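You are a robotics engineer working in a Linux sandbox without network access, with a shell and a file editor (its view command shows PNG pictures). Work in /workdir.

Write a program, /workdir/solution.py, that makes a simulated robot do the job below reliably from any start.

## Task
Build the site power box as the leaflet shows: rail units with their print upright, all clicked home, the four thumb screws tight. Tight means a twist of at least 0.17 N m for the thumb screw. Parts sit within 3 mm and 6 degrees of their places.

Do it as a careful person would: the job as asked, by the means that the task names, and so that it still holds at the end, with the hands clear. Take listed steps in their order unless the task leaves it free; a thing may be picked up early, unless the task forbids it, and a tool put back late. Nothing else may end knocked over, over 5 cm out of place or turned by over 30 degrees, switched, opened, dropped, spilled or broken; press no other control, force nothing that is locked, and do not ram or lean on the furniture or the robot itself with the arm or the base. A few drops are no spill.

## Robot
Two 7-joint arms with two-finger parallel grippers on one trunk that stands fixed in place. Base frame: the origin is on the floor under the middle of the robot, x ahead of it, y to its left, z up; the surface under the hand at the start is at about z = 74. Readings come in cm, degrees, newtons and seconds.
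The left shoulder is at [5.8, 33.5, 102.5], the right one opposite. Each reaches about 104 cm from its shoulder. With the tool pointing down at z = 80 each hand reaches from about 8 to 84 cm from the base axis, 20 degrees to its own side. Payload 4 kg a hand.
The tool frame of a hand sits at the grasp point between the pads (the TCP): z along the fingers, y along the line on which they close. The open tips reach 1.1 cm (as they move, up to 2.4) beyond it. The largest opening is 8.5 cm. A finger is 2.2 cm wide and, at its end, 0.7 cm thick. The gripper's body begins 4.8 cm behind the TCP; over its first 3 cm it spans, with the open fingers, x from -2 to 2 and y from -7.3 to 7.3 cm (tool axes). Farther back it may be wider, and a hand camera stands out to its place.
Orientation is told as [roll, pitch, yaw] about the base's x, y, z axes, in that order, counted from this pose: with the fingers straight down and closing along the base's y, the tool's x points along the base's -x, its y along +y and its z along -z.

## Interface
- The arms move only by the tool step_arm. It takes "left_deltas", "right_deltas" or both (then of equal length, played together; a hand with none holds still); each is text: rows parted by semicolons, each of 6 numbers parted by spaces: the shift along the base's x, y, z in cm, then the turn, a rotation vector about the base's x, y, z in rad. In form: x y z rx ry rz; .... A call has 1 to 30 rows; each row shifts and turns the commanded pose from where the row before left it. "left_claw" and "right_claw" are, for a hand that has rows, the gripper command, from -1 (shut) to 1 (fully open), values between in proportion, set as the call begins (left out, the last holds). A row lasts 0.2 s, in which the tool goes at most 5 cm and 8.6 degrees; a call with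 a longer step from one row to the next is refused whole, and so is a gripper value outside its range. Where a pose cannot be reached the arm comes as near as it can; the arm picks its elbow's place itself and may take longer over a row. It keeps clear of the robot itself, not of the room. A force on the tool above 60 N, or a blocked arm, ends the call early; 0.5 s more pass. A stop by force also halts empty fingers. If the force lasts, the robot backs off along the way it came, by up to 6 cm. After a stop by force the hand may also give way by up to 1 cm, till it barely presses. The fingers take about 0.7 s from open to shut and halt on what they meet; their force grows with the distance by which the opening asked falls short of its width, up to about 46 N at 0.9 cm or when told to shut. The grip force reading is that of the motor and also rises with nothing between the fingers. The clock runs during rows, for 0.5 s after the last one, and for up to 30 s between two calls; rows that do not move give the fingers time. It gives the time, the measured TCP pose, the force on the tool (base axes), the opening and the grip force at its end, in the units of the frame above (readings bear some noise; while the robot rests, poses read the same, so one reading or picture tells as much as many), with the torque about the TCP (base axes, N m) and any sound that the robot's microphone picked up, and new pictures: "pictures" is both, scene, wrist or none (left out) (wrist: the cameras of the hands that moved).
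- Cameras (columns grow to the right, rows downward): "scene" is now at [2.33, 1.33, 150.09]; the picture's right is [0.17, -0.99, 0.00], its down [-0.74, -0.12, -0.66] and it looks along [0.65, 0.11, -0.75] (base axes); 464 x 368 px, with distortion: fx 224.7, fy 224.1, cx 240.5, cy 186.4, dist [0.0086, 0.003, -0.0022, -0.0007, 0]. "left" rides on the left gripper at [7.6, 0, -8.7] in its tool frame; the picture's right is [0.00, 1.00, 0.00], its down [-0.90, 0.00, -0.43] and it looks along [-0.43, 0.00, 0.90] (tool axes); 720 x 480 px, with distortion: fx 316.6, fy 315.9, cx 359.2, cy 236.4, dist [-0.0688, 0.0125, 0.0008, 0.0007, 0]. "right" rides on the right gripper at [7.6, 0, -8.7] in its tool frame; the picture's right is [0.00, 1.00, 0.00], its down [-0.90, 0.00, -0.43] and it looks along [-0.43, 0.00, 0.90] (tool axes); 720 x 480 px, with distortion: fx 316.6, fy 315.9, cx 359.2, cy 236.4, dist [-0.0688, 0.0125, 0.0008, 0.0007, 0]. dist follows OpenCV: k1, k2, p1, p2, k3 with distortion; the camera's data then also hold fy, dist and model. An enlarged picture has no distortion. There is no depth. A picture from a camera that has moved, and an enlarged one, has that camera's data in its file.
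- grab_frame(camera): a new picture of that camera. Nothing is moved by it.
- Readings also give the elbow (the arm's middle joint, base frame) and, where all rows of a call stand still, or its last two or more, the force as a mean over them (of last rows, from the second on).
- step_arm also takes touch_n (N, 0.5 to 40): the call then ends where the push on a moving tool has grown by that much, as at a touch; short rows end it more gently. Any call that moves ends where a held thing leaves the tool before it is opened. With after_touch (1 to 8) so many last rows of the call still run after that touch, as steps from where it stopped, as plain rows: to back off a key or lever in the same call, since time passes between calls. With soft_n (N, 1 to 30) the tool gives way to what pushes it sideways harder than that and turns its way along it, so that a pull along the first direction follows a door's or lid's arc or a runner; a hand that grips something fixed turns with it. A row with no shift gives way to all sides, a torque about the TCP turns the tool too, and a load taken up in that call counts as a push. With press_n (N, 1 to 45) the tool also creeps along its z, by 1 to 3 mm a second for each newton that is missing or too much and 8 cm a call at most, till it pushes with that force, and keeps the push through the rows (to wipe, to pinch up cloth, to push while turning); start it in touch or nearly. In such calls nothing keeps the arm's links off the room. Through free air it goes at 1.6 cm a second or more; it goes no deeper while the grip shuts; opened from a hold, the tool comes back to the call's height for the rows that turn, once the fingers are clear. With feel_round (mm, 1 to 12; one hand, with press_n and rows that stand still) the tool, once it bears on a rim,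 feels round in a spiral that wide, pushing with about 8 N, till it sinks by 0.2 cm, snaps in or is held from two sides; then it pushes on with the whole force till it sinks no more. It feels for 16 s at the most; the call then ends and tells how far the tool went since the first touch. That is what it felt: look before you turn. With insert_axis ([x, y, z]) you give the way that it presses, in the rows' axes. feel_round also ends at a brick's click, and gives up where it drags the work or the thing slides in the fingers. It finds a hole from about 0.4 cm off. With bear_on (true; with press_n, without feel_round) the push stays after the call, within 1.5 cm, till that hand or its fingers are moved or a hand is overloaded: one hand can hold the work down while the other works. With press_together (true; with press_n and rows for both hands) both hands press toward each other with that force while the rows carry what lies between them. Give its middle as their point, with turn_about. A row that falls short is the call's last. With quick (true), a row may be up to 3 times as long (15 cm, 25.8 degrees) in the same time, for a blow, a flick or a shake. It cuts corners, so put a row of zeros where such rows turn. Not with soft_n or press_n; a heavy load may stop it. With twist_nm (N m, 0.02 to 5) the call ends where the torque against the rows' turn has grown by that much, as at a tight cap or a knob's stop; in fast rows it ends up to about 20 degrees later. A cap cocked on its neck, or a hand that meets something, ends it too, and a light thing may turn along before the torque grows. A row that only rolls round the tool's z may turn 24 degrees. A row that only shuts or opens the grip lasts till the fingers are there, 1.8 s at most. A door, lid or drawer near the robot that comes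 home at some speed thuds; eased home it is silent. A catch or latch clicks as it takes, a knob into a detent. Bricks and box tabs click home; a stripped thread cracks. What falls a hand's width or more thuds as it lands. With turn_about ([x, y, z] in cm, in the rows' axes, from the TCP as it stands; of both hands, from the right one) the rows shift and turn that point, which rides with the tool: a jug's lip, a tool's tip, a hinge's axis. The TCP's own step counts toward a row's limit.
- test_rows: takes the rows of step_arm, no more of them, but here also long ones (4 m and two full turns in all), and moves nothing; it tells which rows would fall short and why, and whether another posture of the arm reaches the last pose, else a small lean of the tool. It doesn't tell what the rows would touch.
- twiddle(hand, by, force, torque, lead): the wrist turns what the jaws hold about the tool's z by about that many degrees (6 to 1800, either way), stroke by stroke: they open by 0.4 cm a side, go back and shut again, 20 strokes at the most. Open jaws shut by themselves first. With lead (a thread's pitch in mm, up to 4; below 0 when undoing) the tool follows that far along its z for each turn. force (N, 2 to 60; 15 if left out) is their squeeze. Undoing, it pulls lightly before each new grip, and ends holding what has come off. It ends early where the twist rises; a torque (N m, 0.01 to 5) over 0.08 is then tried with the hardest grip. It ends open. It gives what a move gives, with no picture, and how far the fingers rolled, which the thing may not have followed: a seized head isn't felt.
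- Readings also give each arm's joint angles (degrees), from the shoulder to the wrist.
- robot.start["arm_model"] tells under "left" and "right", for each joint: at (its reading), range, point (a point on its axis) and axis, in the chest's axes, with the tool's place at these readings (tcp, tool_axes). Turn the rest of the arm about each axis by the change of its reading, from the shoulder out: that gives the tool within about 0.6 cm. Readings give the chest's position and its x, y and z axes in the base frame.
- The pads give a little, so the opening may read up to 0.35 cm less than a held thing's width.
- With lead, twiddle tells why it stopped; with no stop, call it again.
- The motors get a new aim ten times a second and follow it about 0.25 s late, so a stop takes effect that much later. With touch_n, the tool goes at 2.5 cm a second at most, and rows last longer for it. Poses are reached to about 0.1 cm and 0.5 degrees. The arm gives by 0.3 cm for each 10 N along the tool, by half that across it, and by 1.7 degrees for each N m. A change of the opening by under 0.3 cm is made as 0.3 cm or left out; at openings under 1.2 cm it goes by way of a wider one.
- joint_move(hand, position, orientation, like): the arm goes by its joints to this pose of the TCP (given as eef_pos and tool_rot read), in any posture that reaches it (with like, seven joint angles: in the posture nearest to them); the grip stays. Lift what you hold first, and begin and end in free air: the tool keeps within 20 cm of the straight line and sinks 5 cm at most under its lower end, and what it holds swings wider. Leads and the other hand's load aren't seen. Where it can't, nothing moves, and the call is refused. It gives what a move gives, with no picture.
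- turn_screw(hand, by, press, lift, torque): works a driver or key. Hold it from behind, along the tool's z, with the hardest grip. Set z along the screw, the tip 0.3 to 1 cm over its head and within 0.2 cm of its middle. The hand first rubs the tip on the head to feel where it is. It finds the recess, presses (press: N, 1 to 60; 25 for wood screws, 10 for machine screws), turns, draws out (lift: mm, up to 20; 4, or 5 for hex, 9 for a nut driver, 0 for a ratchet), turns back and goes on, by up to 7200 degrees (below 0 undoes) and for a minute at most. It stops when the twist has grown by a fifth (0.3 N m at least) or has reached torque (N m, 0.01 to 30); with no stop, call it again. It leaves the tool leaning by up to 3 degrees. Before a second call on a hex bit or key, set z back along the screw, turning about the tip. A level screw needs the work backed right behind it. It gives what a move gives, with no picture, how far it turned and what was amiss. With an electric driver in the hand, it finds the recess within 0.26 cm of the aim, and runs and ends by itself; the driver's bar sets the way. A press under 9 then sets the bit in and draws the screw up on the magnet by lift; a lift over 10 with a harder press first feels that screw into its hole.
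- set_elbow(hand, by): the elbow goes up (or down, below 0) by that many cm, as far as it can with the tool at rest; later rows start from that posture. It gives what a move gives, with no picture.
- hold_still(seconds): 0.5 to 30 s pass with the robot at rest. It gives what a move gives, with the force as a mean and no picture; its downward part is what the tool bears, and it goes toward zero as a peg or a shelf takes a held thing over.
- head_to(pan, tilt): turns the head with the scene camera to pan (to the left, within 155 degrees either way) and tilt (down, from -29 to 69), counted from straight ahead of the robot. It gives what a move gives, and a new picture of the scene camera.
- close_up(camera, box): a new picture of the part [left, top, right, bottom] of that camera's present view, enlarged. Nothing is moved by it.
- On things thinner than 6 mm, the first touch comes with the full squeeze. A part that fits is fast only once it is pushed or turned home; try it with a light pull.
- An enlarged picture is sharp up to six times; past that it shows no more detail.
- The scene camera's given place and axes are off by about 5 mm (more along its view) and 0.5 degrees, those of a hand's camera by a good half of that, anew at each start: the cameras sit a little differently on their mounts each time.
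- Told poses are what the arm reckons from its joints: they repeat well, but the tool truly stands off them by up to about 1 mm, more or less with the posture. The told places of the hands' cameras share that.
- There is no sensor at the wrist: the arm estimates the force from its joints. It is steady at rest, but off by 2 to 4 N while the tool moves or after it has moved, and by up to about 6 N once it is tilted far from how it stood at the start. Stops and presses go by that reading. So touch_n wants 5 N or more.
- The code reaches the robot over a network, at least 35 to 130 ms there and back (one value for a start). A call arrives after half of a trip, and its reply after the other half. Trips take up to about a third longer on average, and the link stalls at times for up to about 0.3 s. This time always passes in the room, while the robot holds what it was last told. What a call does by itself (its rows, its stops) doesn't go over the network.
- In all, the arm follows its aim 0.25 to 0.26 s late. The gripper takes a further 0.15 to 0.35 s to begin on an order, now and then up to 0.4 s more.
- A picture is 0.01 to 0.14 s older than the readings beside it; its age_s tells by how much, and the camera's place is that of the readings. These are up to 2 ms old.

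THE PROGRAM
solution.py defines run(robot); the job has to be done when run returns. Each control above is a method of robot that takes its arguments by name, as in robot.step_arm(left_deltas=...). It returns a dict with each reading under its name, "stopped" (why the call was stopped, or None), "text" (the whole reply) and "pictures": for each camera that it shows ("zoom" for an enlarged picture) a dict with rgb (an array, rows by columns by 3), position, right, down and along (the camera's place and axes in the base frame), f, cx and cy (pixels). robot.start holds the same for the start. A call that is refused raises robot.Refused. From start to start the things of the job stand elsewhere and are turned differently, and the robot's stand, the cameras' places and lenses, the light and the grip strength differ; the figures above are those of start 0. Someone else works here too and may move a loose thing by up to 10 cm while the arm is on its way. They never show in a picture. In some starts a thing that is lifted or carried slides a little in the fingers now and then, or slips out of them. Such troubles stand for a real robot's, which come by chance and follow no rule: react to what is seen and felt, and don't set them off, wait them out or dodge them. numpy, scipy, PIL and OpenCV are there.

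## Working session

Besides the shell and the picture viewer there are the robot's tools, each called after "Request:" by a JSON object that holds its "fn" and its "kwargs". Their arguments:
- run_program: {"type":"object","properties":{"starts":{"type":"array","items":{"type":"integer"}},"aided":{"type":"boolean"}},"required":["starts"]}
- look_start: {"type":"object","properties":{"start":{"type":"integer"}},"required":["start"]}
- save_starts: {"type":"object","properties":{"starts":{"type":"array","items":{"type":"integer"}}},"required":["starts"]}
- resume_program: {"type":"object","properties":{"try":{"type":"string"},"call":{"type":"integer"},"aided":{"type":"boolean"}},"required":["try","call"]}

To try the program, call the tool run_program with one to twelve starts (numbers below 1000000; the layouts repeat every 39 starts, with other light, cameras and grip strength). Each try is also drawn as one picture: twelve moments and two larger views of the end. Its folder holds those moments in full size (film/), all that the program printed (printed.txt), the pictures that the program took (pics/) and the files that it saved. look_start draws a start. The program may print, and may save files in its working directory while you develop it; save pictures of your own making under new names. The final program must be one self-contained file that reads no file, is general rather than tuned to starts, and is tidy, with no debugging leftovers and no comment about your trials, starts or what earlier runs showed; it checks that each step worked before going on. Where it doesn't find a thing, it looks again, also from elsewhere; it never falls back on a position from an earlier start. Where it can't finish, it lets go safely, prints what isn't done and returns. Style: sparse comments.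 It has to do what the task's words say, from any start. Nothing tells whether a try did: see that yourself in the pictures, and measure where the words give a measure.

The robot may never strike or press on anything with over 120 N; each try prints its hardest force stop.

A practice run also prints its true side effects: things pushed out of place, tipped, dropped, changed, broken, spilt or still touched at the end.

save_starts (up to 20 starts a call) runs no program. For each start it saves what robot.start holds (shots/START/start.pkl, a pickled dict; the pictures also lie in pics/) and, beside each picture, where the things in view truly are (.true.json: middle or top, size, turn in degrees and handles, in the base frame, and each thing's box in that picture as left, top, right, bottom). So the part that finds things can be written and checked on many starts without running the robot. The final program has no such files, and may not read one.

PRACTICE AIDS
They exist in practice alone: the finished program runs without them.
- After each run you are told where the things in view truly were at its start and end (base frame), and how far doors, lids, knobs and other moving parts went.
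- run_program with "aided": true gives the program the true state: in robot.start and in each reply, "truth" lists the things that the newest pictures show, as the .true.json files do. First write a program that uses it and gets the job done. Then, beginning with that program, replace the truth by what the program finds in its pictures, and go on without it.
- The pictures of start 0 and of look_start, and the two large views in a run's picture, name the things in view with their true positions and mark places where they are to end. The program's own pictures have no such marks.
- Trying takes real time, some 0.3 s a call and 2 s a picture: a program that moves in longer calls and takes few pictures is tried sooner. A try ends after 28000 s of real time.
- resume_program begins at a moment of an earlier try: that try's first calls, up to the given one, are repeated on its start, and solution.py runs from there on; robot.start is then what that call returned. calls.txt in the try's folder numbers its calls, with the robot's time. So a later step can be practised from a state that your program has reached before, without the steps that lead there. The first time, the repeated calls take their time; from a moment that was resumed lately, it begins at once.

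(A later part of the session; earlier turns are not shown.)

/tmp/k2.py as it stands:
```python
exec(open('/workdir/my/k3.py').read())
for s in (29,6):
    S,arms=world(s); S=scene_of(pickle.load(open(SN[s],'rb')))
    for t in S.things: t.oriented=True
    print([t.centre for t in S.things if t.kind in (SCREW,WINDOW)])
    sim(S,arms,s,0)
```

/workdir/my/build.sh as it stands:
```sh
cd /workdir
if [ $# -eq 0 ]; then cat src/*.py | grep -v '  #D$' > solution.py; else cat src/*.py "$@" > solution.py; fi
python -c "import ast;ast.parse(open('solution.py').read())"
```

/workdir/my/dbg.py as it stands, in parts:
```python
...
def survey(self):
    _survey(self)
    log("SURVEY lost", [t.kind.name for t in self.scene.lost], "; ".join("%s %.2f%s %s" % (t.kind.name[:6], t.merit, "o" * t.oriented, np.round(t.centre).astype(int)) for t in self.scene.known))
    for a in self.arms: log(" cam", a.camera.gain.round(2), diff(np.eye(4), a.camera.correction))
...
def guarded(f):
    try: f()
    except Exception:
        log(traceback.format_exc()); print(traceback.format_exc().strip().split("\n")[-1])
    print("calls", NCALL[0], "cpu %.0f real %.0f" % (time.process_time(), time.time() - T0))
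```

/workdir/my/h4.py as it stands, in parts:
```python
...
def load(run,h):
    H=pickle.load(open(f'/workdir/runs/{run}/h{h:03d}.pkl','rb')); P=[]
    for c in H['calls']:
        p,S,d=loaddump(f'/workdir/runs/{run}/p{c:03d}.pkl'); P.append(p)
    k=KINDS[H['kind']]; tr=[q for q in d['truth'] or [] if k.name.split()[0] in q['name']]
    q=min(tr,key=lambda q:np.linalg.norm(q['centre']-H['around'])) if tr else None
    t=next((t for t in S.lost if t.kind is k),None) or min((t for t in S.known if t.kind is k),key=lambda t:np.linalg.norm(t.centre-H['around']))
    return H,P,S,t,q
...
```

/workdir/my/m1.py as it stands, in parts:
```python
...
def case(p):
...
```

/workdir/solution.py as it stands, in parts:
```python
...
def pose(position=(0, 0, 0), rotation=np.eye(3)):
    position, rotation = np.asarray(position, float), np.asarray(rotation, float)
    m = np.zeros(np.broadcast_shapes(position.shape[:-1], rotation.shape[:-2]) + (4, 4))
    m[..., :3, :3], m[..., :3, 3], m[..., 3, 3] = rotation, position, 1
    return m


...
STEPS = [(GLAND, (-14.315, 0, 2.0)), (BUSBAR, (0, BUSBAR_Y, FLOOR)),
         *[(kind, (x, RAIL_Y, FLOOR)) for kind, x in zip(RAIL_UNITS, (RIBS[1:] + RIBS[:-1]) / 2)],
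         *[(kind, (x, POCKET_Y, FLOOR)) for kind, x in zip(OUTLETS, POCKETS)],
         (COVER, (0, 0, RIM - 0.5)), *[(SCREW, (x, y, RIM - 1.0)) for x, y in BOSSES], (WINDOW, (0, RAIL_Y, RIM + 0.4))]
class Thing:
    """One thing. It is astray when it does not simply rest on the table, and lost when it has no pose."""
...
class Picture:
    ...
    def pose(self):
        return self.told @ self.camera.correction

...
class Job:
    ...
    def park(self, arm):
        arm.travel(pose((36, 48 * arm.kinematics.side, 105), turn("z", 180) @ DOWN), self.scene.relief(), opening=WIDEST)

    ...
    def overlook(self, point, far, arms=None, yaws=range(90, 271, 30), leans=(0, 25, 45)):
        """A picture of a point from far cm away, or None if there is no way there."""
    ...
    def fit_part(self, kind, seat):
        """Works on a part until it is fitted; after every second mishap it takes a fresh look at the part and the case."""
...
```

View /workdir/my/m.png

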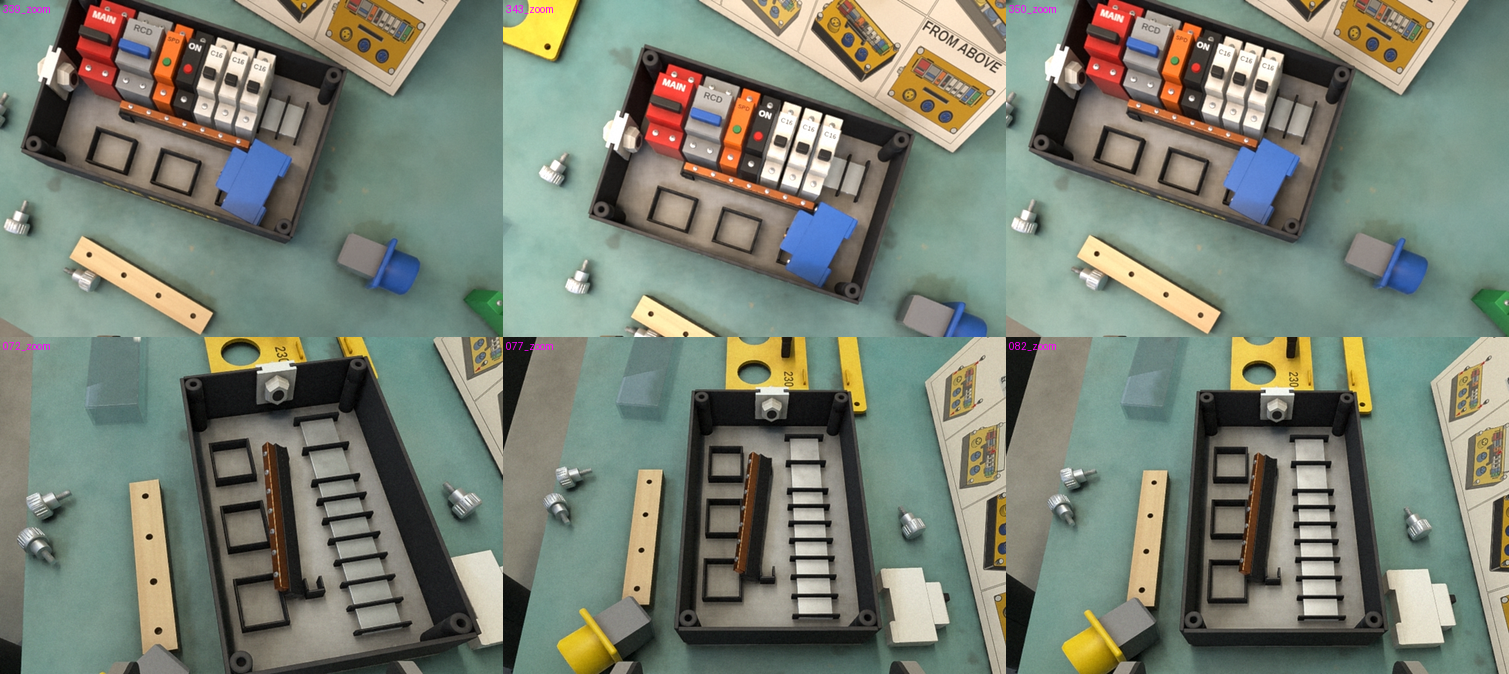

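```bash
cd /workdir && cat my/e9.py my/dbg.py my/k1.py my/k2.py my/env.py; cat src/35_room.py
```

```text
def fresh(robot, seated, left):
    first = pickle.load(open("/workdir/shots/0/start.pkl", "rb"))
    pics = {c: robot.grab_frame(camera=c)["pictures"][c] for c in ("scene", "left", "right")}
    class R:
        start = {**first, **robot.start, "pictures": pics}
        def __getattr__(self, k): return getattr(robot, k)
    job = Job(R()); S = job.scene
    S.case.seated = [(k, pose(p)) for k, p in STEPS[:seated]]
    S.things = S.things[:3] + [Thing(k) for k in left]
    return job
def run(robot):
    def f():
        job = fresh(robot, 18, [SCREW, WINDOW]); S = job.scene
        log("table", S.table)
        arm = job.arms[0]
        arm.line(raised(arm.aim, 14), opening=WIDEST)
        job.survey()
        for kind, place in STEPS[18:]: job.fit_part(kind, pose(place))
        p = job.overlook(S.case.centre, 30); cv2.imwrite('end_raw.jpg', p.rgb[..., ::-1])
        for arm in job.arms: job.park(arm)
    guarded(f)


# ======== DEBUG
import time, pickle, traceback, os, re
LOG = open("log.txt", "w")
def log(*a):
    print(*a, file=LOG, flush=True)
def fmt(m):
    return "%s t%.0f h%.0f" % (np.round(m[:3, 3], 2), np.degrees(np.arccos(min(1, abs(m[2, 2])))), heading(m))
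def diff(a, b):
    d = inv(a) @ b
    return "%s %s" % (np.round(d[:3, 3], 2), np.round(np.degrees(rotvec(d[:3, :3])), 1))
NCALL, TRUTH, JOB = [0], [None], [None]
_call = Arm.call
def call(self, control, **arguments):
    if control == "joint_move": log("  joints", self.reading("joint angles"), "like", arguments.get("like"), np.round(arguments["position"]), np.round(arguments["orientation"]))
    reply = _call(self, control, **arguments)
    NCALL[0] += 1
    if reply.get("truth"): TRUTH[0] = reply["truth"]
    opts = {k: (v.count(";") + 1 if isinstance(v, str) else np.round(v, 2).tolist()) for k, v in arguments.items() if k not in ("hand", "camera", "box")}
    extra = [l for l in reply["text"].split("\n") if not re.match(r"(left|right|chest|head|time_s)[_ :]", l) and l.strip() and l != reply["stopped"]]
    if control != "close_up":
        log("#%d %.0fs %s %s" % (NCALL[0], reply["time_s"], control[:5], " ".join("%s=%s" % (k.replace("left_", "L").replace("right_", "R"), v) for k, v in opts.items())),
            "| %s t%.0f F%s g%.2f" % (self.tool[:3, 3].round(2), tilt(self.tool), self.reading("wrist_force").round(0), self.gap),
            "STOP " + re.sub(r"stopped in row|\(\w+ hand\)|; the commanded pose now lies on the row's line, as far along as the tool got", "", reply["stopped"]).replace("the force on the tool changed by as much as was asked", "touch") if reply["stopped"] else "", " / ".join(extra)[:VERBOSE])
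    return reply
VERBOSE = 400
Arm.call = call
def draw(p, things, name):
    im = p.rgb.copy()
    for t in things:
        if not p.shows(t.centre, -250): continue
        e = Edges(t, [q for o in things if o is not t for q in o.parts], p, .2)
        if not e.count: continue
        near = (e.weights * np.exp(-(e.offsets / max(.06 / e.pixel, 1.3)) ** 2 / 2)).max(1)
        for u, n, c in zip(p.project(e.points), near, e.crease):
            cv2.circle(im, tuple((u * 16).round().astype(int)), 12, (0, 255, 255) if c else (255, 0, 255) if n > .15 else (255, 255, 0) if n > .04 else (255, 0, 0), -1, cv2.LINE_AA, 4)
    cv2.imwrite(name, im[..., ::-1], [1, 88])
_picture = Arm.picture
LAST = [None]
def picture(self, box, shadow=0.25):
    p = LAST[0] = _picture(self, box, shadow)
    p.call = NCALL[0]
    d = dict(png=cv2.imencode(".png", p.rgb)[1], told=p.told, f=p.focal, cx=p.middle[0], cy=p.middle[1], tool=self.tool, gap=self.gap, shadow=shadow, arm=self.name,
             held=self.held and KINDS.index(self.held.kind), hold=self.hold, planned=self.held and inv(self.grasp.tool), truth=TRUTH[0], snap=snapshot(JOB[0]))
    pickle.dump(d, open("p%03d.pkl" % NCALL[0], "wb"))
    return LAST[0]
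Arm.picture = picture
def truth_error(t):
    if not TRUTH[0] or t.kind in (SCREW, WINDOW, STRIP, LEAFLET): return ""
    d = min([q for q in TRUTH[0] if t.kind.name.split()[0] in q["name"]] or TRUTH[0], key=lambda q: np.linalg.norm(q["centre"] - t.centre))
    return "e%s" % np.round(t.centre - d["centre"], 1)
_look = Job.look
def look(self, arm, focus, *a):
    for t in self.scene.known: t.merit = None
    before, hold = {t: t.pose for t in self.scene.known}, arm.hold
    r = _look(self, arm, focus, *a)
    draw(LAST[0], self.scene.known + ([arm.held] if arm.held else []), "v%03d.jpg" % NCALL[0])
    log("  look v%03d" % NCALL[0], "odd", [o.round() for o in r], "; ".join("%s %.2f %s" % (t.kind.name[:6], t.merit, "LOST" if t.pose is None else "d%.2f%s %s" % (np.linalg.norm(t.centre - apply(p, t.kind.shape.centre)), "o" * t.oriented, truth_error(t))) for t, p in before.items() if t.merit is not None))
    if arm.held: log("  hold %.2f" % arm.held.merit, np.round(apply(arm.hold, arm.held.kind.shape.centre) - apply(hold, arm.held.kind.shape.centre), 2), np.round(np.degrees(rotvec(arm.hold[:3, :3] @ hold[:3, :3].T)), 1), truth_error(arm.held))
    return r
Job.look = look
_take = Job.take
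def take(self, move):
    log("TAKE", move.thing.kind.name, move.arm.name, "cost %.1f w%.1f tilt %.0f/%.0f" % (move.cost, move.grasp.width, tilt(move.tool), -1 if move.place is None else tilt(move.goal @ move.grasp.tool)), fmt(move.thing.pose), "astray" * move.thing.astray, "->", "seat" if move.anchor else "any" if move.place is None else fmt(move.goal))
    return _take(self, move)
Job.take = take
_drag = Job.drag
def drag(self, move):
    log("NOTE DRAG", move.thing.kind.name, move.arm.name, "t%.0f" % tilt(move.tool), fmt(move.thing.pose), "->", fmt(move.goal)); _drag(self, move)
Job.drag = drag
_init = Job.__init__
def init(self, robot):
    _init(self, robot); JOB[0] = self
Job.__init__ = init
_search, _lose = Scene.search, Scene.lose
def search(self, *a, **k):
    before = self.lost; _search(self, *a, **k)
    if 0 < len(before) < 8 and len(self.lost) < len(before): log("NOTE search@%d" % NCALL[0], " ".join("%s:%s" % (t.kind.name[:5], "-" if t.pose is None else "%.2f%s" % (t.merit, t.centre.round().astype(int))) for t in before))
_hunt, _recheck = Scene.hunt, Scene.recheck
def hunt(self, thing, pictures, around):
    t0 = time.process_time(); _hunt(self, thing, pictures, around)
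    log("NOTE hunt@%d %s %.2f/%.2f" % (NCALL[0], thing.kind.name[:5], thing.merit, thing.score), "-" if thing.pose is None else "%s z%s%s %s" % (thing.centre.round(1), thing.pose[2, :3].round(1), "A" * thing.astray, truth_error(thing)), "%.0fs" % (time.process_time() - t0))
    pickle.dump(dict(kind=KINDS.index(thing.kind), around=around, calls=[p.call for p in pictures], pose=thing.pose), open("h%03d.pkl" % NCALL[0], "wb"))
    for p in pictures: draw(p, self.known, "v%03d.jpg" % p.call)
def recheck(self, pictures):
    before = self.lost; _recheck(self, pictures)
    for t in before:
        if t.pose is not None: log("NOTE back@%d %s %.2f" % (NCALL[0], t.kind.name[:5], t.merit))
Scene.hunt, Scene.recheck = hunt, recheck
def lose(self, thing, gone=False):
    log("NOTE lost@%d %s %.2f" % (NCALL[0], thing.kind.name[:5], getattr(thing, "merit", None) or 0)); _lose(self, thing, gone)
Scene.search, Scene.lose = search, lose
_survey = Job.survey
def survey(self):
    _survey(self)
    log("SURVEY lost", [t.kind.name for t in self.scene.lost], "; ".join("%s %.2f%s %s" % (t.kind.name[:6], t.merit, "o" * t.oriented, np.round(t.centre).astype(int)) for t in self.scene.known))
    for a in self.arms: log(" cam", a.camera.gain.round(2), diff(np.eye(4), a.camera.correction))
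Job.survey = survey
KINDS = [CASE, LEAFLET, STRIP] + [k for k, _ in STEPS]
def snapshot(job):
    s = job.scene
    return dict(table=s.table, active=job.active.name, seated=[(KINDS.index(k), p) for k, p in s.case.seated],
                things=[(KINDS.index(t.kind), t.pose, t.oriented, t.handled) for t in s.things], extra=[(t.astray, t.last, t.former) for t in s.things],
                joints=[a.reading("joint angles") for a in job.arms], arms=[(a.camera.correction, a.camera.gain, a.mount, a.aim, a.opening) for a in job.arms], call=NCALL[0])
_advance = Job.advance
def advance(self, kind, seat):
    pickle.dump(snapshot(self), open("s%03d.pkl" % NCALL[0], "wb"))
    log("== %s at call %d cpu %.0f real %.0f" % (kind.name, NCALL[0], time.process_time(), time.time() - T0))
    return _advance(self, kind, seat)
Job.advance = advance
T0 = time.time()
def restore(robot, path):
    d = pickle.load(open(path, "rb"))
    first = pickle.load(open("/workdir/shots/0/start.pkl", "rb"))
    class R:
        start = {**first, **{k: v for k, v in robot.start.items() if k != "pictures"}}
        def __getattr__(self, k): return getattr(robot, k)
    job = Job(R())
    job.scene = Scene(d["table"]); job.scene.things = []
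    for k, p, o, h in d["things"]:
        t = job.scene.case if KINDS[k] is CASE else Thing(KINDS[k])
        t.pose, t.oriented, t.handled = p, o, h
        job.scene.things.append(t)
    for t, e in zip(job.scene.things, d.get("extra", [])): t.astray, t.last, t.former = e
    job.scene.case.seated = [(KINDS[k], p) for k, p in d["seated"]]
    for a, v in zip(job.arms, d["arms"]): a.camera.correction, a.camera.gain, a.mount, a.aim, a.opening = v
    job.active = job.arms[HANDS.index(d["active"])]
    NCALL[0] = d["call"]
    return job
def guarded(f):
    try: f()
    except Exception:
        log(traceback.format_exc()); print(traceback.format_exc().strip().split("\n")[-1])
    print("calls", NCALL[0], "cpu %.0f real %.0f" % (time.process_time(), time.time() - T0))
import sys
ARGS=sys.argv[1:]
exec(open('/workdir/my/g3.py').read().replace("__name__=='__main__'","False"))
np.set_printoptions(suppress=True,linewidth=200,precision=1)
def state(run,call):
    d=pickle.load(open(f'/workdir/runs/{run}/s{call:03d}.pkl','rb')); S=scene_of(d)
    for t,e in zip(S.things,d['things']): t.handled=e[3]
    _,arms=world(int(run.split('start')[1])%39)
    for a,v,j in zip(arms,d['arms'],d['joints']):
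        a.camera.correction,a.camera.gain,a.mount,a.aim,a.opening=v; a.readings[a.name+'_joint angles']=j; a.readings[a.name+'_finger_gap']=8.5
    return S,arms,d
exec(open('/workdir/my/k1.py').read())
def why(S,arms,t,top=8):
    G=grasps_of(t.kind,True); R=S.relief(t); rows=[]
    lift=R.lacking(t.pose,bulk_points(t.kind),3)+1
    print(t.kind.name,t.centre,'local',apply(inv(S.case.pose),t.centre),'h',round(heading(t.pose@pose(rotation=turn('y',-90)))),'lift',lift)
    T=t.pose@G.tools; ok=(tilt(T)<76)&(np.abs(T[:,2,1])<.2)
    for f in np.unique(G.families[ok]):
        k=np.flatnonzero(G.families==f); k=k[G.openings[k]==G.openings[k].min()]
        room=np.array([R.lacking(T[k],pts,l) for l,pts in enumerate(hand_points(G.widths[k[0]],G.openings[k[0]]))]).T; i=room.max(1).argmin()
        st=[np.max([a.kinematics.strain(raised(T[k[i]],h)) for h in (0,lift)]) for a in arms]; st0=[a.kinematics.strain(T[k[i]]) for a in arms]
        rows.append((max(room[i].max(),0)+3*(min(st)>99),'w%.1f t%.0f z%s x%s lack %s strain %s %s'%(G.widths[k[0]],tilt(T[k[i]]),T[k[i],:3,2],T[k[i],:3,0],room[i].round(2).tolist(),np.array(st0),np.array(st))))
    for _,r in sorted(rows)[:top]: print('  ',r)
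import glob,json,pickle,time,os
from PIL import Image
exec(''.join(open(f).read() for f in sorted(glob.glob('/workdir/src/*.py'))))
def truth(s):
    T={}
    for f in glob.glob(f'/workdir/shots/{s%39}/pics/*.true.json'):
        d=json.load(open(f))
        for t in (d if isinstance(d,list) else d['things']): T[t['name'],tuple(t['centre'])]=t
    return list(T.values())
MOUNT=pose([7.6,0,-8.7],np.array([[0,1,0],[-.9026,0,-.4305],[-.4305,0,.9026]]).T)
def loadpic(f,cam,gap=8.5):
    d=json.load(open(f+'.json')); d['rgb']=np.array(Image.open(f+'.png').convert('RGB'))
    return Picture(d,cam,camera_pose(d)@inv(MOUNT),gap)
def overlay(p,things,others=[]):
    im=p.rgb.copy()
    for t in things:
        e=Edges(t,[q for o in things if o is not t for q in o.parts]+others,p,.2)
        if not e.count: continue
        near=(e.weights*np.exp(-(e.offsets/max(.06/e.pixel,1.3))**2/2)).max(1)
        for u,n,c in zip(p.project(e.points),near,e.crease): cv2.circle(im,tuple((u*16).round().astype(int)),12,(0,255,255) if c else (255,0,255) if n>.15 else (255,0,0) if n>.04 else (0,0,0),-1,cv2.LINE_AA,4)
    return im
def show(ims,cols=2,f='/workdir/my/m.png',k=1):
    ims=[cv2.resize(i,(int(720*k),int(482*k)),interpolation=cv2.INTER_AREA) for i in ims]; ims+= [ims[0]*0]*(-len(ims)%cols)
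    Image.fromarray(np.vstack([np.hstack(ims[i:i+cols]) for i in range(0,len(ims),cols)])).save(f)
def loadsurvey(run,n=6):
    z=sorted(glob.glob(f'/workdir/runs/{run}/pics/*_zoom.png'))[:2*n]; cams=[Camera(),Camera()]
    pics=[loadpic(f[:-4],cams[i//n]) for i,f in enumerate(z)]
    for i,c in enumerate(cams): c.balance(pics[n*i:n*i+n])
    return pics,cams
KINDS=[CASE,LEAFLET,STRIP]+[k for k,_ in STEPS]
def loadscene(f,cams=None):
    d=pickle.load(open(f,'rb')); S=Scene(d['table']); S.things=[]
    for k,p,o,h in d['things']:
        t=S.case if KINDS[k] is CASE else Thing(KINDS[k]); t.pose,t.oriented=p,o; S.things.append(t)
    S.case.seated=[(KINDS[k],p) for k,p in d['seated']]
    if cams:
        for c,a in zip(cams[::-1],d['arms']): c.correction,c.gain=a[:2]
    return S
def crop(p,t,others,r,sz=300,dots=True):
    c=p.project(t.centre); M=np.float32([[sz/2/r,0,sz/2-c[0]*sz/2/r],[0,sz/2/r,sz/2-c[1]*sz/2/r]]); im=cv2.warpAffine(p.rgb,M,(sz,sz),flags=cv2.INTER_CUBIC)
    e=Edges(t,others,p,.3)
    if e.count and dots:
        near=(e.weights*np.exp(-(e.offsets/max(.1/e.pixel,1.3))**2/2)).max(1)
        for u,n,cr in zip(p.project(e.points)@M[:,:2].T+M[:,2],near,e.crease): cv2.circle(im,tuple((u*16).round().astype(int)),22,(0,255,255) if cr else (255,0,255) if n>.2 else (255,255,0) if n>.08 else (255,0,0),-1,cv2.LINE_AA,4)
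    return im
def tile(ims,cols):
    ims=ims+[ims[0]*0]*(-len(ims)%cols); Image.fromarray(np.vstack([np.hstack(ims[i:i+cols]) for i in range(0,len(ims),cols)])).save('/workdir/my/m.png')
def scene_of(d):
    S=Scene(d['table']); S.things=[]
    for k,p,o,h in d['things']:
        t=S.case if KINDS[k] is CASE else Thing(KINDS[k]); t.pose,t.oriented=p,o; S.things.append(t)
    S.case.seated=[(KINDS[k],p) for k,p in d['seated']]
    for t,e in zip(S.things,d.get('extra',[])): t.astray,t.last,t.former=e
    return S
def loaddump(f):
    d=pickle.load(open(f,'rb')); c=Camera(); c.correction,c.gain=d['snap']['arms'][HANDS.index(d['arm'])][:2]; T=d['told']
    p=Picture(dict(rgb=cv2.imdecode(d['png'],1),position=T[:3,3],right=T[:3,0],down=T[:3,1],along=T[:3,2],f=d['f'],cx=d['cx'],cy=d['cy']),c,d['tool'],d['gap'],d['shadow'])
    return p,scene_of(d['snap']),d


# ---------------------------------------------------------------- room to move, ways to hold

class Relief:
    """The height of the table and of all that stands on it, grown by several margins."""
    CELL = 0.125
    MARGINS = (0.125, 0.5, 1.25, 2.0)

    def __init__(self, table, parts):
        self.origin = table - TABLE_HALF
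        heights = np.full((2 * TABLE_HALF / self.CELL).astype(int), TABLE_Z, np.float32)
        for shape, at in parts:
            for index in np.flatnonzero(~shape.hollow):
                cells = (apply(at, shape.solids[index])[:, :2] - self.origin) / self.CELL
                low, high = np.clip([cells.min(0), cells.max(0) + 2], 0, heights.shape).astype(int)
                window = heights[low[0]:high[0], low[1]:high[1]]
                if window.size:
                    inside = cv2.fillConvexPoly(np.zeros(window.shape, np.uint8), cv2.convexHull(np.int32((cells - low)[:, ::-1] * 8)), 1, shift=3)
                    xs, ys = [self.origin[k] + self.CELL * np.arange(low[k], high[k]) for k in (0, 1)]
                    tops = [-(a * xs[:, None] + b * ys + d) / c for a, b, c, d in shape.planes[shape.owner == index] @ inv(at) if c > 0.3]
                    np.maximum(window, np.min(tops, 0) * inside, out=window)
        widths = [2 * round(margin / self.CELL) + 1 for margin in self.MARGINS]
        kernels = [cv2.getStructuringElement(cv2.MORPH_ELLIPSE if w < 30 else cv2.MORPH_RECT, (w, w)) for w in widths]
        self.levels = [cv2.dilate(heights, kernel) + margin for kernel, margin in zip(kernels, self.MARGINS)]

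    def under(self, points, level):
        cells = np.clip(((points[..., :2] - self.origin) / self.CELL + 0.5).astype(int), 0, np.subtract(self.levels[0].shape, 1))
        return self.levels[level][cells[..., 0], cells[..., 1]]

    def brink(self, poses):
        """By how much poses are too near the table's edge for a part that may fall and tumble there."""
        return np.maximum(20 - np.min(TABLE_HALF - np.abs(poses[..., :2, 3] - self.origin - TABLE_HALF), -1), 0)

    def lacking(self, poses, points, level):
        """How much higher each pose has to be for its points to be clear."""
        points = apply(poses, points)
        return (self.under(points, level) - points[..., 2]).max(-1)


@lru_cache(64)
def hand_points(shut, opening):
    tips, links, body = hand_boxes(shut, opening)
    tips = box_points(tips, 0.4)
    return tips[(tips[:, 2] > fingertip(shut) - 0.7) | (np.abs(tips[:, 0]) > 0.74)], box_points(links, 1.1), box_points(body, 2.5)


@lru_cache(64)
def bulk_points(kind):
    corners = kind.shape.corners
    return box_points([np.transpose([corners.min(0), corners.max(0)])], 2.0)


def has_room(tools, widths, openings, relief, give=0.0):
    """Whether the hand, opened for a grasp, is clear of the relief at each tool pose."""
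    result = np.zeros(len(tools), bool)
    widths, openings = np.broadcast_to(widths, len(tools)), np.broadcast_to(openings, len(tools))
    for width, opening in set(zip(widths, openings)):
        rest = np.flatnonzero((widths == width) & (openings == opening))
        for level, points in enumerate(hand_points(width, opening)):
            rest = rest[relief.lacking(tools[rest], points, level) < give]
        result[rest] = True
    return result


class Grasp(NamedTuple):
    """A tool pose in a part's frame, with the gaps shut and open; grasps of one family differ only in their place."""
    tool: np.ndarray
    width: float
    opening: float
    cost: float
    family: int


class Grasps(list):
    """The ways to hold a kind; the spare holds are for awkward cases."""

    def __init__(self, kind, spare):
        super().__init__()
        for width, half, (bottom, top), frame, (least, most), extra in [*kind.holds, *kind.spare * spare]:
            face = grid(spaced(-half, half, 0.15), [0], spaced(bottom, top, 0.15))
            tips, links, body = hand_boxes(width + 0.3, width + 0.3)
            edges = np.vstack([box_points(tips, 0.55) * (1.12, 1, 1), box_points(links, 1.0), box_points(body[1:3], 1.5)])
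            reach = min(half + 0.8, 4)
            places = grid(spaced(-reach, reach, 0.15 if half < 3 else 0.8), [0], np.arange(top + 0.1, bottom - 1.2, -0.15))
            leans = spaced(-most, most, 7.5 if spare else 15)
            for lean, flip in itertools.product(leans[np.abs(leans) >= least], (0, 180)):
                tools = backed(pose(places, turn("y", lean) @ turn("z", flip) @ DOWN), fingertip(width))
                local = apply(inv(tools), face) - (0, 0, fingertip(width))
                touching = (np.abs(local[..., 0]) < 1.1) & (local[..., 2] < 0) & (local[..., 2] > -3.5)
                area = touching.mean(1) * 2 * half * (top - bottom)
                middle = touching @ face / np.maximum(touching.sum(1), 1)[:, None]
                off_centre = np.abs(np.sum(touching * local[..., 0], 1)) / np.maximum(touching.sum(1), 1)
                deep = np.sum(touching * -local[..., 2], 1) / np.maximum(touching.sum(1), 1)
                full = min(2 * half, 2.2) * min(top - bottom, 2.0)
                cost = (0.8 * np.maximum(full / (area + 1e-3), 1) + (middle[:, 0] / max(half / 3, 1)) ** 2 + 2 * off_centre ** 2
                        + np.maximum(deep - 1.3, 0))
                tools, spots, deep, cost = frame @ tools[cost < 5], places[cost < 5], deep[cost < 5], cost[cost < 5] + extra
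                points, family = apply(tools, edges), len(self)
                inside = np.all((points > kind.shape.corners.min(0) - 0.2) & (points < kind.shape.corners.max(0) + 0.2), -1)
                if inside.any():
                    inside[inside] = kind.shape.clearance(points[inside]) < 0.12
                free = np.flatnonzero(~inside.any(1))
                free = free[np.argsort((cost + 0.02 * np.abs(deep - 0.5))[free])]
                for k in free[np.union1d(*[np.unique(spots[free, axis], return_index=True)[1] for axis in (0, 2)])]:
                    self += [Grasp(tools[k], width, min(width + room, WIDEST), cost[k] + tight, family) for room, tight in ((1.1, 0), (0.55, 1.5))]
        self.tools, self.widths, self.openings, self.costs, self.families = map(np.array, zip(*self))


grasps_of = lru_cache(None)(Grasps)


def tilt(tools):
    return np.degrees(np.arccos(np.clip(-tools[..., 2, 2], -1, 1)))
```

```bash
cd /workdir && cat src/30_scene.py
```

```text
# ---------------------------------------------------------------- the table and what is on it

LARGE = [[CASE], [COVER], [STRIP]]
SMALL = [OUTLETS + RAIL_UNITS, [BUSBAR, GLAND], [WINDOW], [SCREW]]
SURE, CONVINCING, BELIED = 0.72, 0.55, 0.4
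UNSEEN = Shape([block("black", 3, 3, (0, 0.3))])


def table_middle(shot):
    """Finds the teal table top in the head camera's picture."""
    xs, ys = np.arange(0, 141.0), np.arange(-110, 111.0)
    points = apply(inv(camera_pose(shot)), grid(xs, ys, [TABLE_Z]))
    lens = np.array([[shot["f"], 0, shot["cx"]], [0, shot["fy"], shot["cy"]], [0, 0, 1.0]])
    pixels = cv2.projectPoints(points, np.zeros(3), np.zeros(3), lens, np.array(shot["dist"], float))[0]
    light = np.log(cv2.remap(np.asarray(shot["rgb"]), np.float32(pixels.reshape(len(xs), len(ys), 2)), None, cv2.INTER_LINEAR) + 5.0)
    hue = light[..., 1:] - light[..., :1]
    sample = hue[35:95, 60:170].reshape(-1, 2)
    sample = sample[(sample[:, 0] > 0.12) & (sample[:, 0] > sample[:, 1] - 0.15)]
    teal = np.exp(-(np.linalg.norm(hue - np.median(sample[sample[:, 1] > np.median(sample[:, 1])], 0), axis=-1) / 0.15) ** 4)
    cover = cv2.boxFilter(teal, -1, tuple(int(v) for v in 2 * TABLE_HALF[::-1]), borderType=cv2.BORDER_CONSTANT)
    i, j = np.unravel_index(cover.argmax(), cover.shape)
    return np.array([xs[i], ys[j]]) - 0.5


class Scene:
    """What is believed about the things on the table."""

    def __init__(self, table):
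        self.table, self.case, self.blocked = table, Thing(CASE), []
        self.things = [self.case, Thing(LEAFLET), Thing(STRIP)] + [Thing(kind) for kind, _ in STEPS]

    @property
    def known(self):
        return [t for t in self.things if t.pose is not None]

    @property
    def lost(self):
        return [t for t in self.things if t.pose is None]

    def parts(self, *but):
        return [part for t in self.known if t not in but for part in t.parts]

    def relief(self, *but):
        doubtful = [part for t in self.lost if t.former is not None for part in t.copy(t.former).parts]
        return Relief(self.table, self.parts(*but) + doubtful + self.blocked)

    def inward(self, thing):
        return np.min(TABLE_HALF - np.abs(thing.centre[:2] - self.table))

    def block(self, place):
        """Keeps away from a place at which something unseen was felt."""
        self.blocked.append((UNSEEN, pose(np.r_[place[:2, 3], TABLE_Z])))

    def align(self, pictures):
        """Corrects the table's middle by where the pictures show its edges."""
        offsets = spaced(-6, 6, 0.2)
        for axis in (0, 1):
            rim = grid(*[(-half, half) if k == axis else spaced(6 - half, half - 6, 2) for k, half in enumerate(TABLE_HALF)], [0])
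            along, scores = np.eye(3)[axis], 0
            points = np.r_[self.table, TABLE_Z] + rim + offsets[:, None, None] * along
            for picture in pictures:
                for reach in (-0.6, -0.2, 0.2, 0.6):
                    bare = likeness(picture.sample(picture.project(points + reach * np.sign(rim) * along)), 0)
                    scores -= np.sign(reach) * np.sum(bare * picture.shows(points, 15), 1)
            self.table[axis] += offsets[scores.argmax()]

    def find_leaflet(self, pictures):
        """The leaflet stands on the far half of the table and faces the robot."""
        places = np.r_[self.table, TABLE_Z] + grid(spaced(0, 25, 0.7), spaced(-40, 40, 1.0), [0])
        poses, evidence = pose(places, turn("z", -90)), Evidence(LEAFLET, pictures, self.parts(), self.table)
        leaflet = next(t for t in self.things if t.kind is LEAFLET)
        leaflet.pose = poses[np.concatenate([evidence.scores(part, 1500) for part in np.array_split(poses, 10)]).argmax()]
        fit(leaflet, pictures, self.parts(leaflet), blurs=(1.0, *ROUGH))
        leaflet.merit = judge(leaflet, pictures, self.parts(leaflet))  #D

    def guesses(self, kind, count, pictures, single, tries):
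        """Fitted poses of a kind among what the pictures leave unexplained, as (merit, thing), with so many tries at one place."""
        known, chosen, results = self.parts(), [], []
        seated, looks = self.case.seated * (kind is CASE), kind
        if seated:
            solids = kind.solids + [moved(solid, seat) for part, seat in seated for solid in part.solids]
            looks = Kind(kind.name, solids, colour="yellow" if COVER in dict(seated) else "floor")
        searches = [Search(looks, picture, known, self.table) for picture in pictures]
        spots = [(amount * (1 - 0.4 * np.abs(2 * np.divide(cell, s.own.shape) - 1).max() ** 4), k, cell)
                 for k, s in enumerate(searches) for amount, cell in s.spots(count + 3)]
        for _, k, cell in sorted(spots, reverse=True):
            place = searches[k].places[cell]
            if len(chosen) < tries * count + 3 and sum(np.linalg.norm(place - other) < 0.7 * kind.shape.radius for other in chosen) < tries:
                chosen.append(place)
                for score, at in searches[k].best(searches[k].recentred(cell) if kind in (CASE, COVER) else cell):
                    guess = Thing(kind, at)
                    guess.seated = seated
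                    if score > 0 and self.inward(guess) > -2:
                        fit(guess, [pictures[k]], known)
                        shares = [exposure(guess, p, known) if p is pictures[k] or not single else 0 for p in pictures]
                        views = [p for p, share in zip(pictures, shares) if share > 0.3]
                        if views and self.inward(guess) > -1.2:
                            fit(guess, views, known, blurs=FINE)
                            likely = min(1, 0.4 + max(shares)) * (0.7 if guess.pose[2, 2] < -0.9 else 1)
                            if self.inward(guess) < 1:
                                likely *= 1.15 if guess.centre[0] < self.table[0] - 30 else 0.8
                            results.append((judge(guess, views, known) * likely, guess))
        return results

    def search(self, pictures, groups=(*LARGE, *SMALL), single=False, levels=(SURE, CONVINCING, CONVINCING)):
        """Looks for lost things on the table, large ones first, and takes the most convincing guesses first."""
        for group, (tries, least) in itertools.product(groups, enumerate(levels, 2)):
            wanted = [t.kind for t in self.lost if t.kind in group]
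            guesses = [g for kind in dict.fromkeys(wanted) for g in self.guesses(kind, wanted.count(kind), pictures, single, tries)]
            for merit, guess in sorted(guesses, key=lambda g: -g[0]):
                thing = next((t for t in self.lost if t.kind is guess.kind), None)
                rivals = [t for t in self.known if guess.overlaps(t)]
                prevails = guess.kind in (CASE, COVER) and merit > SURE and not any(t.kind in (CASE, COVER, LEAFLET) for t in rivals)
                if thing and merit > least * guess.kind.plainness and (prevails or not rivals):
                    for rival in rivals:
                        self.lose(rival, gone=True)
                    thing.astray, thing.trust = False, 1
                    thing.merit = merit  #D
                    self.accept(thing, guess.pose, pictures)

    def trace(self, thing, pictures, around):
        """Where near a place the pictures hint at a lost thing."""
        known = self.parts()
        amount, spot = next(Evidence(thing.kind, pictures, known, self.table).spots(around, Relief(self.table, known), 1))
        return spot if amount > 0.7 and thing.kind.shape.radius < 10 else around

    def hunt(self, thing, pictures, around):
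        """Looks near a place for a thing in any pose, also on top of others; a free pose that it has yields only to a clearly better one."""
        def tried(at, favour=0.0, spread=ANYHOW):
            guess = Thing(kind, at)
            fit(guess, pictures, known, spread, blurs=FINE if favour else ROUGH)
            merit, hints, points = judge(guess, pictures, known), evidence.scores(guess.pose[None], 1000)[0], apply(guess.pose, skin)
            free = np.mean(relief.under(points, 0) - points[:, 2] > 0.5) < 0.03
            possible = (hints > 0.02 or free and merit > SURE) and points[:, 2].min() > TABLE_Z - 0.5
            return merit * possible, max(hints, 0), favour * free + 0.02 * guess.pose[2, 2], guess.pose

        def ranked(trials):
            most = max(0.1, *(hints for _, hints, _, _ in trials))
            return sorted(trials, key=lambda trial: -trial[0] - 0.5 * trial[1] / most - trial[2])

        kind, known, skin = thing.kind, self.parts(thing), thing.kind.shape.surface(250)[0]
        relief, evidence = Relief(self.table, known), Evidence(kind, pictures, known, self.table)
        spots = list(evidence.spots(around if thing.pose is None else thing.centre, relief, 3))
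        found = [candidate for amount, spot in spots if amount >= 0.6 * spots[0][0] for candidate in evidence.poses(spot, relief)]
        starts = [at for _, at in sorted(found, key=lambda candidate: -candidate[0])[:14]]
        if self.case.pose is not None:
            starts += [raised(self.case.pose @ pose(place), 0.4) for wanted, place in STEPS[len(self.case.seated):][:1] if wanted is kind]
        trials = ranked([tried(at) for at in starts])
        flips = [pose(skin.mean(0)) @ pose(rotation=turn(axis, 180)) @ pose(-skin.mean(0)) for axis in "xyz"]
        trials = ranked(trials + [tried(trial[3] @ flip) for trial in trials[:4] for flip in flips])
        for shakes in np.random.default_rng(0).normal(size=(4, 6, 6)) * ANYHOW:
            if 0.2 < trials[0][0] < 0.85 * kind.plainness:
                middle = trials[0][3] @ pose(skin.mean(0))
                trials = ranked(trials + [tried(middle @ twist(shake) @ pose(-skin.mean(0))) for shake in shakes])
        if thing.pose is not None:
            self.refit(thing, pictures, known)
            trials = ranked(trials + [tried(thing.pose, 0.12, NUDGED / 10)])
        merit, _, _, at = trials[0]
        thing.merit, thing.score = trials[0][:2]  #D
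        if merit > CONVINCING * kind.plainness:
            on_another = any(thing.copy(at).overlaps(other) for other in self.known if other is not thing)
            thing.astray, thing.oriented, thing.trust = on_another or not kind.at_rest(at), kind.unmarked, 1
            self.accept(thing, at, pictures)

    def recheck(self, pictures):
        """Takes back lost things that are still where they were; they are less readily doubted again."""
        for thing in self.lost:
            trial, others = thing.copy(thing.former), self.parts()
            if thing.former is not None and (views := [p for p in pictures if exposure(trial, p, others) > 0.4]):
                merit = self.refit(trial, views, others)
                thing.merit = merit  #D
                if merit > CONVINCING * thing.kind.plainness:
                    thing.trust += 1
                    self.accept(thing, trial.pose, views)

    def confirm(self, picture, focus, carried=()):
        """Refits the things near a point that the picture shows; those that it belies are lost."""
        for thing in self.known:
            if thing.kind is LEAFLET or np.linalg.norm(thing.centre - focus) > 13 + thing.kind.shape.radius:
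                continue
            trial, others = thing.copy(thing.pose), self.parts(thing) + list(carried)
            share = exposure(thing, picture, others) * (2 if thing.kind.shape.radius > 10 else 1)
            if share > 0.35:
                merit = self.refit(trial, [picture], others)
                thing.merit = merit  #D
                if merit * thing.trust < BELIED * thing.kind.plainness * min(1, share + 0.2):
                    self.lose(thing)
                elif share > 0.5 or thing is self.case:
                    self.accept(thing, trial.pose, [picture], carried)
            elif share > 0.08 and thing is self.case:
                fit(trial, [picture], others, NUDGED * (0.3, 0.3, 1, 1, 1, 0.05), blurs=FINE)
                thing.put(trial.pose)

    @staticmethod
    def refit(thing, pictures, others):
        """Fits a thing near its pose; a screw that seems to lie level may also be tipped down, or stand on its head."""
        if thing.astray:
            return refit(thing, pictures, others, ANYHOW / 5, ANYHOW / 2)
        merit = refit(thing, pictures, others, NUDGED, NUDGED)
        if thing.kind is SCREW and abs(thing.pose[2, 2]) < 0.5:
            tipping = inv(SCREW.rests[1]) @ SCREW.rests[3]
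            rival = thing.copy(thing.pose @ (tipping if thing.pose[2, 2] < 0.15 else inv(tipping)))
            if (better := refit(rival, pictures, others, NUDGED, NUDGED)) > merit + 0.1:
                thing.pose, merit = rival.pose, better
            rival.pose = pose(apply(thing.pose, 3.1 * Z) * (1, 1, 0)) @ SCREW.rests[2]
            fit(rival, pictures, others)
            gain = 3 * (explained(rival, pictures, others, thing) - explained(thing, pictures, others, thing)) - 0.1 * thing.toppled
            if (better := judge(rival, pictures, others)) > max(merit - gain, BELIED):
                thing.pose, merit = rival.pose, better
        return merit

    def accept(self, thing, at, pictures, carried=()):
        thing.put(at)
        thing.oriented |= orient(thing, [p for p in pictures if p.shows(thing.centre)], self.parts(thing) + list(carried))
        thing.put(thing.pose)

    def lose(self, thing, gone=False):
        """Gives up a thing's pose; unless it is known to be gone from there, that pose is checked again first."""
        thing.last, thing.former, thing.pose = thing.centre, None if gone else thing.pose, None
        thing.oriented = thing.kind.unmarked

    def strangers(self, picture, carried=()):
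        """Places on the table where the picture shows something unexplained."""
        search = Search(SCREW, picture, self.parts() + list(carried), self.table)
        inside = np.all(np.abs(search.places[..., :2] - self.table) < TABLE_HALF - 3, -1)
        odd = cv2.erode(np.uint8(search.free & inside & (search.bare < 0.02)), np.ones((6, 6)), borderValue=0)
        _, _, stats, middles = cv2.connectedComponentsWithStats(odd)
        return [search.places[int(row), int(column)] for (column, row), size in zip(middles[1:], stats[1:, 4]) if size > 25]
```

```bash
cd /workdir && cat > my/e10.py <<'EOF'


def fresh(robot, seated):
    first = pickle.load(open("/workdir/shots/0/start.pkl", "rb"))
    pics = {c: robot.grab_frame(camera=c)["pictures"][c] for c in ("scene", "left", "right")}
    class R:
        start = {**first, **robot.start, "pictures": pics}
        def __getattr__(self, k): return getattr(robot, k)
    job = Job(R()); S = job.scene
    S.case.seated = [(k, pose(p)) for k, p in STEPS[:seated]]
    S.things = S.things[:3] + [Thing(k) for k, _ in STEPS[seated:]]
    return job
def run(robot):
    def f():
        n = 1 if robot.start["time_s"] < 400 else 9
        job = fresh(robot, n); S = job.scene
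        job.survey()
        for kind, place in STEPS[n:n + 1]: job.fit_part(kind, pose(place))
        p = job.overlook(S.case.centre, 30); cv2.imwrite('end_raw.jpg', p.rgb[..., ::-1])
        for arm in job.arms: job.park(arm)
    guarded(f)
EOF
bash my/build.sh my/dbg.py my/e10.py
```

```text
(no output)
```

Request:
{"fn": "resume_program", "kwargs": {"try": "040_start453", "call": 66}}

```text
start 453: the program ran to its end; ended at 344 s after 87 calls; force stops 0; side effects: none; picture: runs/041_start453/film.png
truly, at the start (base frame, cm): power box case middle [55.0, 0.0, 76.7], turned -90.0 degrees; copper busbar middle [35.2, 0.4, 75.4], turned -89.0 degrees; cable gland middle [39.9, 8.4, 75.7], turned 138.0 degrees; power box cover middle [58.5, 30.9, 76.2], turned -90.0 degrees; main switch middle [53.6, -49.2, 75.8], turned -88.0 degrees; earth leakage trip middle [63.3, -26.1, 75.8], turned -171.0 degrees; surge arrester middle [68.5, -37.1, 74.9], turned 110.0 degrees; supply lamp middle [52.2, -22.2, 74.9], turned -77.0 degrees; circuit breaker middle [53.8, -32.6, 74.9], turned 13.0 degrees; circuit breaker middle [32.4, -38.1, 74.9], turned 3.0 degrees; circuit breaker middle [69.8, -10.6, 74.9], turned 2.0 degrees; neutral block middle [65.7, -50.2, 74.9], turned -155.0 degrees; earth block middle [45.8, -42.6, 74.9], turned -1.0 degrees; yellow site outlet middle [39.1, -14.4, 76.6], turned 41.0 degrees; blue site outlet middle [41.4, -27.6, 76.6], turned 53.0 degrees; blue site outlet middle [36.4, -50.2, 76.6], turned -118.0 degrees
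truly, at the end (base frame, cm): power box case middle [55.0, 0.0, 76.7], turned -90.0 degrees; copper busbar middle [52.9, -0.3, 76.3], turned 84.0 degrees; cable gland middle [55.1, 14.3, 77.7], turned 91.0 degrees; power box cover middle [58.5, 30.9, 76.2], turned -90.0 degrees; main switch middle [53.6, -49.2, 75.8], turned -88.0 degrees; earth leakage trip middle [63.3, -26.1, 75.8], turned -171.0 degrees; surge arrester middle [68.5, -37.1, 74.9], turned 110.0 degrees; supply lamp middle [52.2, -22.2, 74.9], turned -77.0 degrees; circuit breaker middle [53.8, -32.6, 74.9], turned 13.0 degrees; circuit breaker middle [32.4, -38.1, 74.9], turned 3.0 degrees; circuit breaker middle [69.8, -10.6, 74.9], turned 2.0 degrees; neutral block middle [65.7, -50.2, 74.9], turned -155.0 degrees; earth block middle [45.8, -42.6, 74.9], turned -1.0 degrees; yellow site outlet middle [39.1, -14.4, 76.6], turned 41.0 degrees; blue site outlet middle [41.4, -27.6, 76.6], turned 53.0 degrees; blue site outlet middle [36.4, -50.2, 76.6], turned -118.0 degrees
<run_path>.Failed: no way to take the busbar
calls 84 cpu 97 real 383
```

Request:
{"fn": "resume_program", "kwargs": {"try": "040_start452", "call": 309}}

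```text
start 452: the program ran to its end; ended at 908 s after 85 calls; force stops 0; side effects: none; picture: runs/042_start452/film.png
truly, at the start (base frame, cm): power box case middle [69.0, 12.3, 76.7], turned -78.0 degrees; copper busbar middle [42.3, 9.0, 75.4], turned 94.0 degrees; cable gland middle [42.1, -4.8, 75.7], turned 112.0 degrees; power box cover middle [76.6, 54.6, 76.2], turned -80.0 degrees; main switch middle [69.7, -39.6, 75.8], turned 63.0 degrees; earth leakage trip middle [57.8, -39.1, 75.8], turned -136.0 degrees; surge arrester middle [81.0, -21.7, 77.0], turned -90.0 degrees; supply lamp middle [86.6, -31.5, 74.9], turned -162.0 degrees; circuit breaker middle [58.4, -26.1, 74.9], turned -86.0 degrees; circuit breaker middle [46.0, -37.9, 74.9], turned -164.0 degrees; circuit breaker middle [56.3, -10.7, 74.9], turned 177.0 degrees; neutral block middle [76.7, -12.3, 74.9], turned -161.0 degrees; earth block middle [67.8, -28.6, 77.0], turned -15.0 degrees; yellow site outlet middle [48.3, -16.7, 76.6], turned -59.0 degrees; blue site outlet middle [66.0, -13.0, 76.6], turned 97.0 degrees; blue site outlet middle [48.0, -27.5, 76.6], turned -94.0 degrees
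truly, at the end (base frame, cm): power box case middle [69.0, 12.3, 76.7], turned -78.0 degrees; copper busbar middle [68.3, 12.2, 76.0], turned -77.0 degrees; cable gland middle [66.0, 26.2, 77.7], turned 102.0 degrees; power box cover middle [76.6, 54.6, 76.2], turned -80.0 degrees; main switch middle [71.0, 22.7, 78.0], turned -78.0 degrees; earth leakage trip middle [71.9, 18.8, 78.0], turned -78.0 degrees; surge arrester middle [72.5, 15.8, 77.6], turned -78.0 degrees; supply lamp middle [73.0, 13.6, 77.6], turned -78.0 degrees; circuit breaker middle [73.5, 11.5, 78.0], turned -78.0 degrees; circuit breaker middle [73.9, 9.3, 78.1], turned -78.0 degrees; circuit breaker middle [74.4, 7.1, 78.1], turned -77.0 degrees; neutral block middle [66.7, 3.3, 77.0], turned -168.0 degrees; earth block middle [67.8, -28.6, 77.0], turned -15.0 degrees; yellow site outlet middle [48.3, -16.7, 76.6], turned -59.0 degrees; blue site outlet middle [66.0, -13.0, 76.6], turned 97.0 degrees; blue site outlet middle [48.0, -27.5, 76.6], turned -94.0 degrees
<run_path>.Failed: no way to take the neutral block
calls 82 cpu 137 real 930
```

```bash
cd /workdir && grep -v "^#" runs/041_start453/log.txt | cut -c1-260 | head -30; echo ------; grep -v "^#" runs/042_start452/log.txt | cut -c1-260 | head -30; ls runs/041_start453/s*.pkl runs/042_start452/s*.pkl runs/041_start453/v* runs/042_start452/v*
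```

```text
  joints [134.3   8.5 115.9 122.3   1.5  37.9 -20.7] like [50.7, 11.5, -0.0, 106.4, 25.8, 48.7, -65.6] [ 42.   5. 101.] [  0.  25. 180.]
NOTE hunt@76 busba 0.92/1.36 [52.9 -0.3 76.5] z[-0.   0.7  0.7]A  5s
SURVEY lost [] case 0.97o [55  0 77]; leafle 0.77o [86  1 87]; screw  0.99o [41 -2 75]; busbar 0.97o [53  0 76]; main s 0.79o [ 54 -49  76]; earth  0.77o [ 63 -26  76]; surge  0.85o [ 68 -37  75]; supply 0.82o [ 52 -22  75]; circui 0.79o [ 70 -11  75]; circui 
 cam [0.96 0.95 0.95] [ 0.19  0.28 -0.43] [-0. -0. -0.]
 cam [1.17 1.18 1.21] [-0.43  0.22 -0.5 ] [0.2 0.2 0.3]
== busbar at call 76 cpu 69 real 330
FAILED no way to take the busbar 
== busbar at call 76 cpu 75 real 336
FAILED no way to take the busbar 
== busbar at call 80 cpu 81 real 357
FAILED no way to take the busbar 
== busbar at call 80 cpu 86 real 361
FAILED no way to take the busbar 
== busbar at call 84 cpu 92 real 378
FAILED no way to take the busbar 
Traceback (most recent call last):
  File "solution.py", line 2502, in guarded
    try: f()
         ~^^
  File "solution.py", line 2523, in f
    for kind, place in STEPS[n:n + 1]: job.fit_part(kind, pose(place))
                                       ~~~~~~~~~~~~^^^^^^^^^^^^^^^^^^^
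  File "solution.py", line 2353, in fit_part
    raise Failed(troubles[-1] if troubles else f"the {kind.name} could not be brought to its place")
<run_path>.Failed: no way to take the busbar

------
  joints [ 61.4 -17.1  84.  119.8  10.3  39.3  19.1] like [-36.5, 1.6, 0.0, 117.9, -22.0, 42.1, 50.6] [ 42.  50. 101.] [  0.  25. 180.]
NOTE hunt@74 neutr 0.93/2.01 [66.8  3.3 77. ] z[1.  0.1 0. ]A  6s
SURVEY lost [] case 0.79o [69 12 77]; leafle 0.79o [94 15 87]; screw  0.90o [51  8 75]; neutra 0.93o [67  3 77]; earth  0.83o [ 68 -29  77]; yellow 0.82 [ 48 -17  77]; blue o 0.89 [ 48 -28  77]; blue o 0.85o [ 66 -13  77]; cover 0.91o [77 55 76]; thumb  0.80o 
 cam [0.81 0.84 0.86] [ 0.22 -0.33 -0.54] [-0.1 -0.  -0.5]
 cam [1.05 1.1  1.13] [ 0.03 -0.23  0.48] [-0.3  0.2  0. ]
== neutral block at call 74 cpu 84 real 839
FAILED no way to take the neutral block 
== neutral block at call 74 cpu 101 real 856
FAILED no way to take the neutral block 
== neutral block at call 78 cpu 112 real 890
FAILED no way to take the neutral block 
== neutral block at call 78 cpu 119 real 897
FAILED no way to take the neutral block 
== neutral block at call 82 cpu 130 real 922
FAILED no way to take the neutral block 
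Traceback (most recent call last):
  File "solution.py", line 2502, in guarded
    try: f()
         ~^^
  File "solution.py", line 2523, in f
    for kind, place in STEPS[n:n + 1]: job.fit_part(kind, pose(place))
                                       ~~~~~~~~~~~~^^^^^^^^^^^^^^^^^^^
  File "solution.py", line 2353, in fit_part
    raise Failed(troubles[-1] if troubles else f"the {kind.name} could not be brought to its place")
<run_path>.Failed: no way to take the neutral block

runs/041_start453/s076.pkl
runs/041_start453/s080.pkl
runs/041_start453/s084.pkl
runs/041_start453/v069.jpg
runs/041_start453/v073.jpg
runs/041_start453/v076.jpg
runs/042_start452/s074.pkl
runs/042_start452/s078.pkl
runs/042_start452/s082.pkl
runs/042_start452/v068.jpg
runs/042_start452/v071.jpg
runs/042_start452/v074.jpg
```

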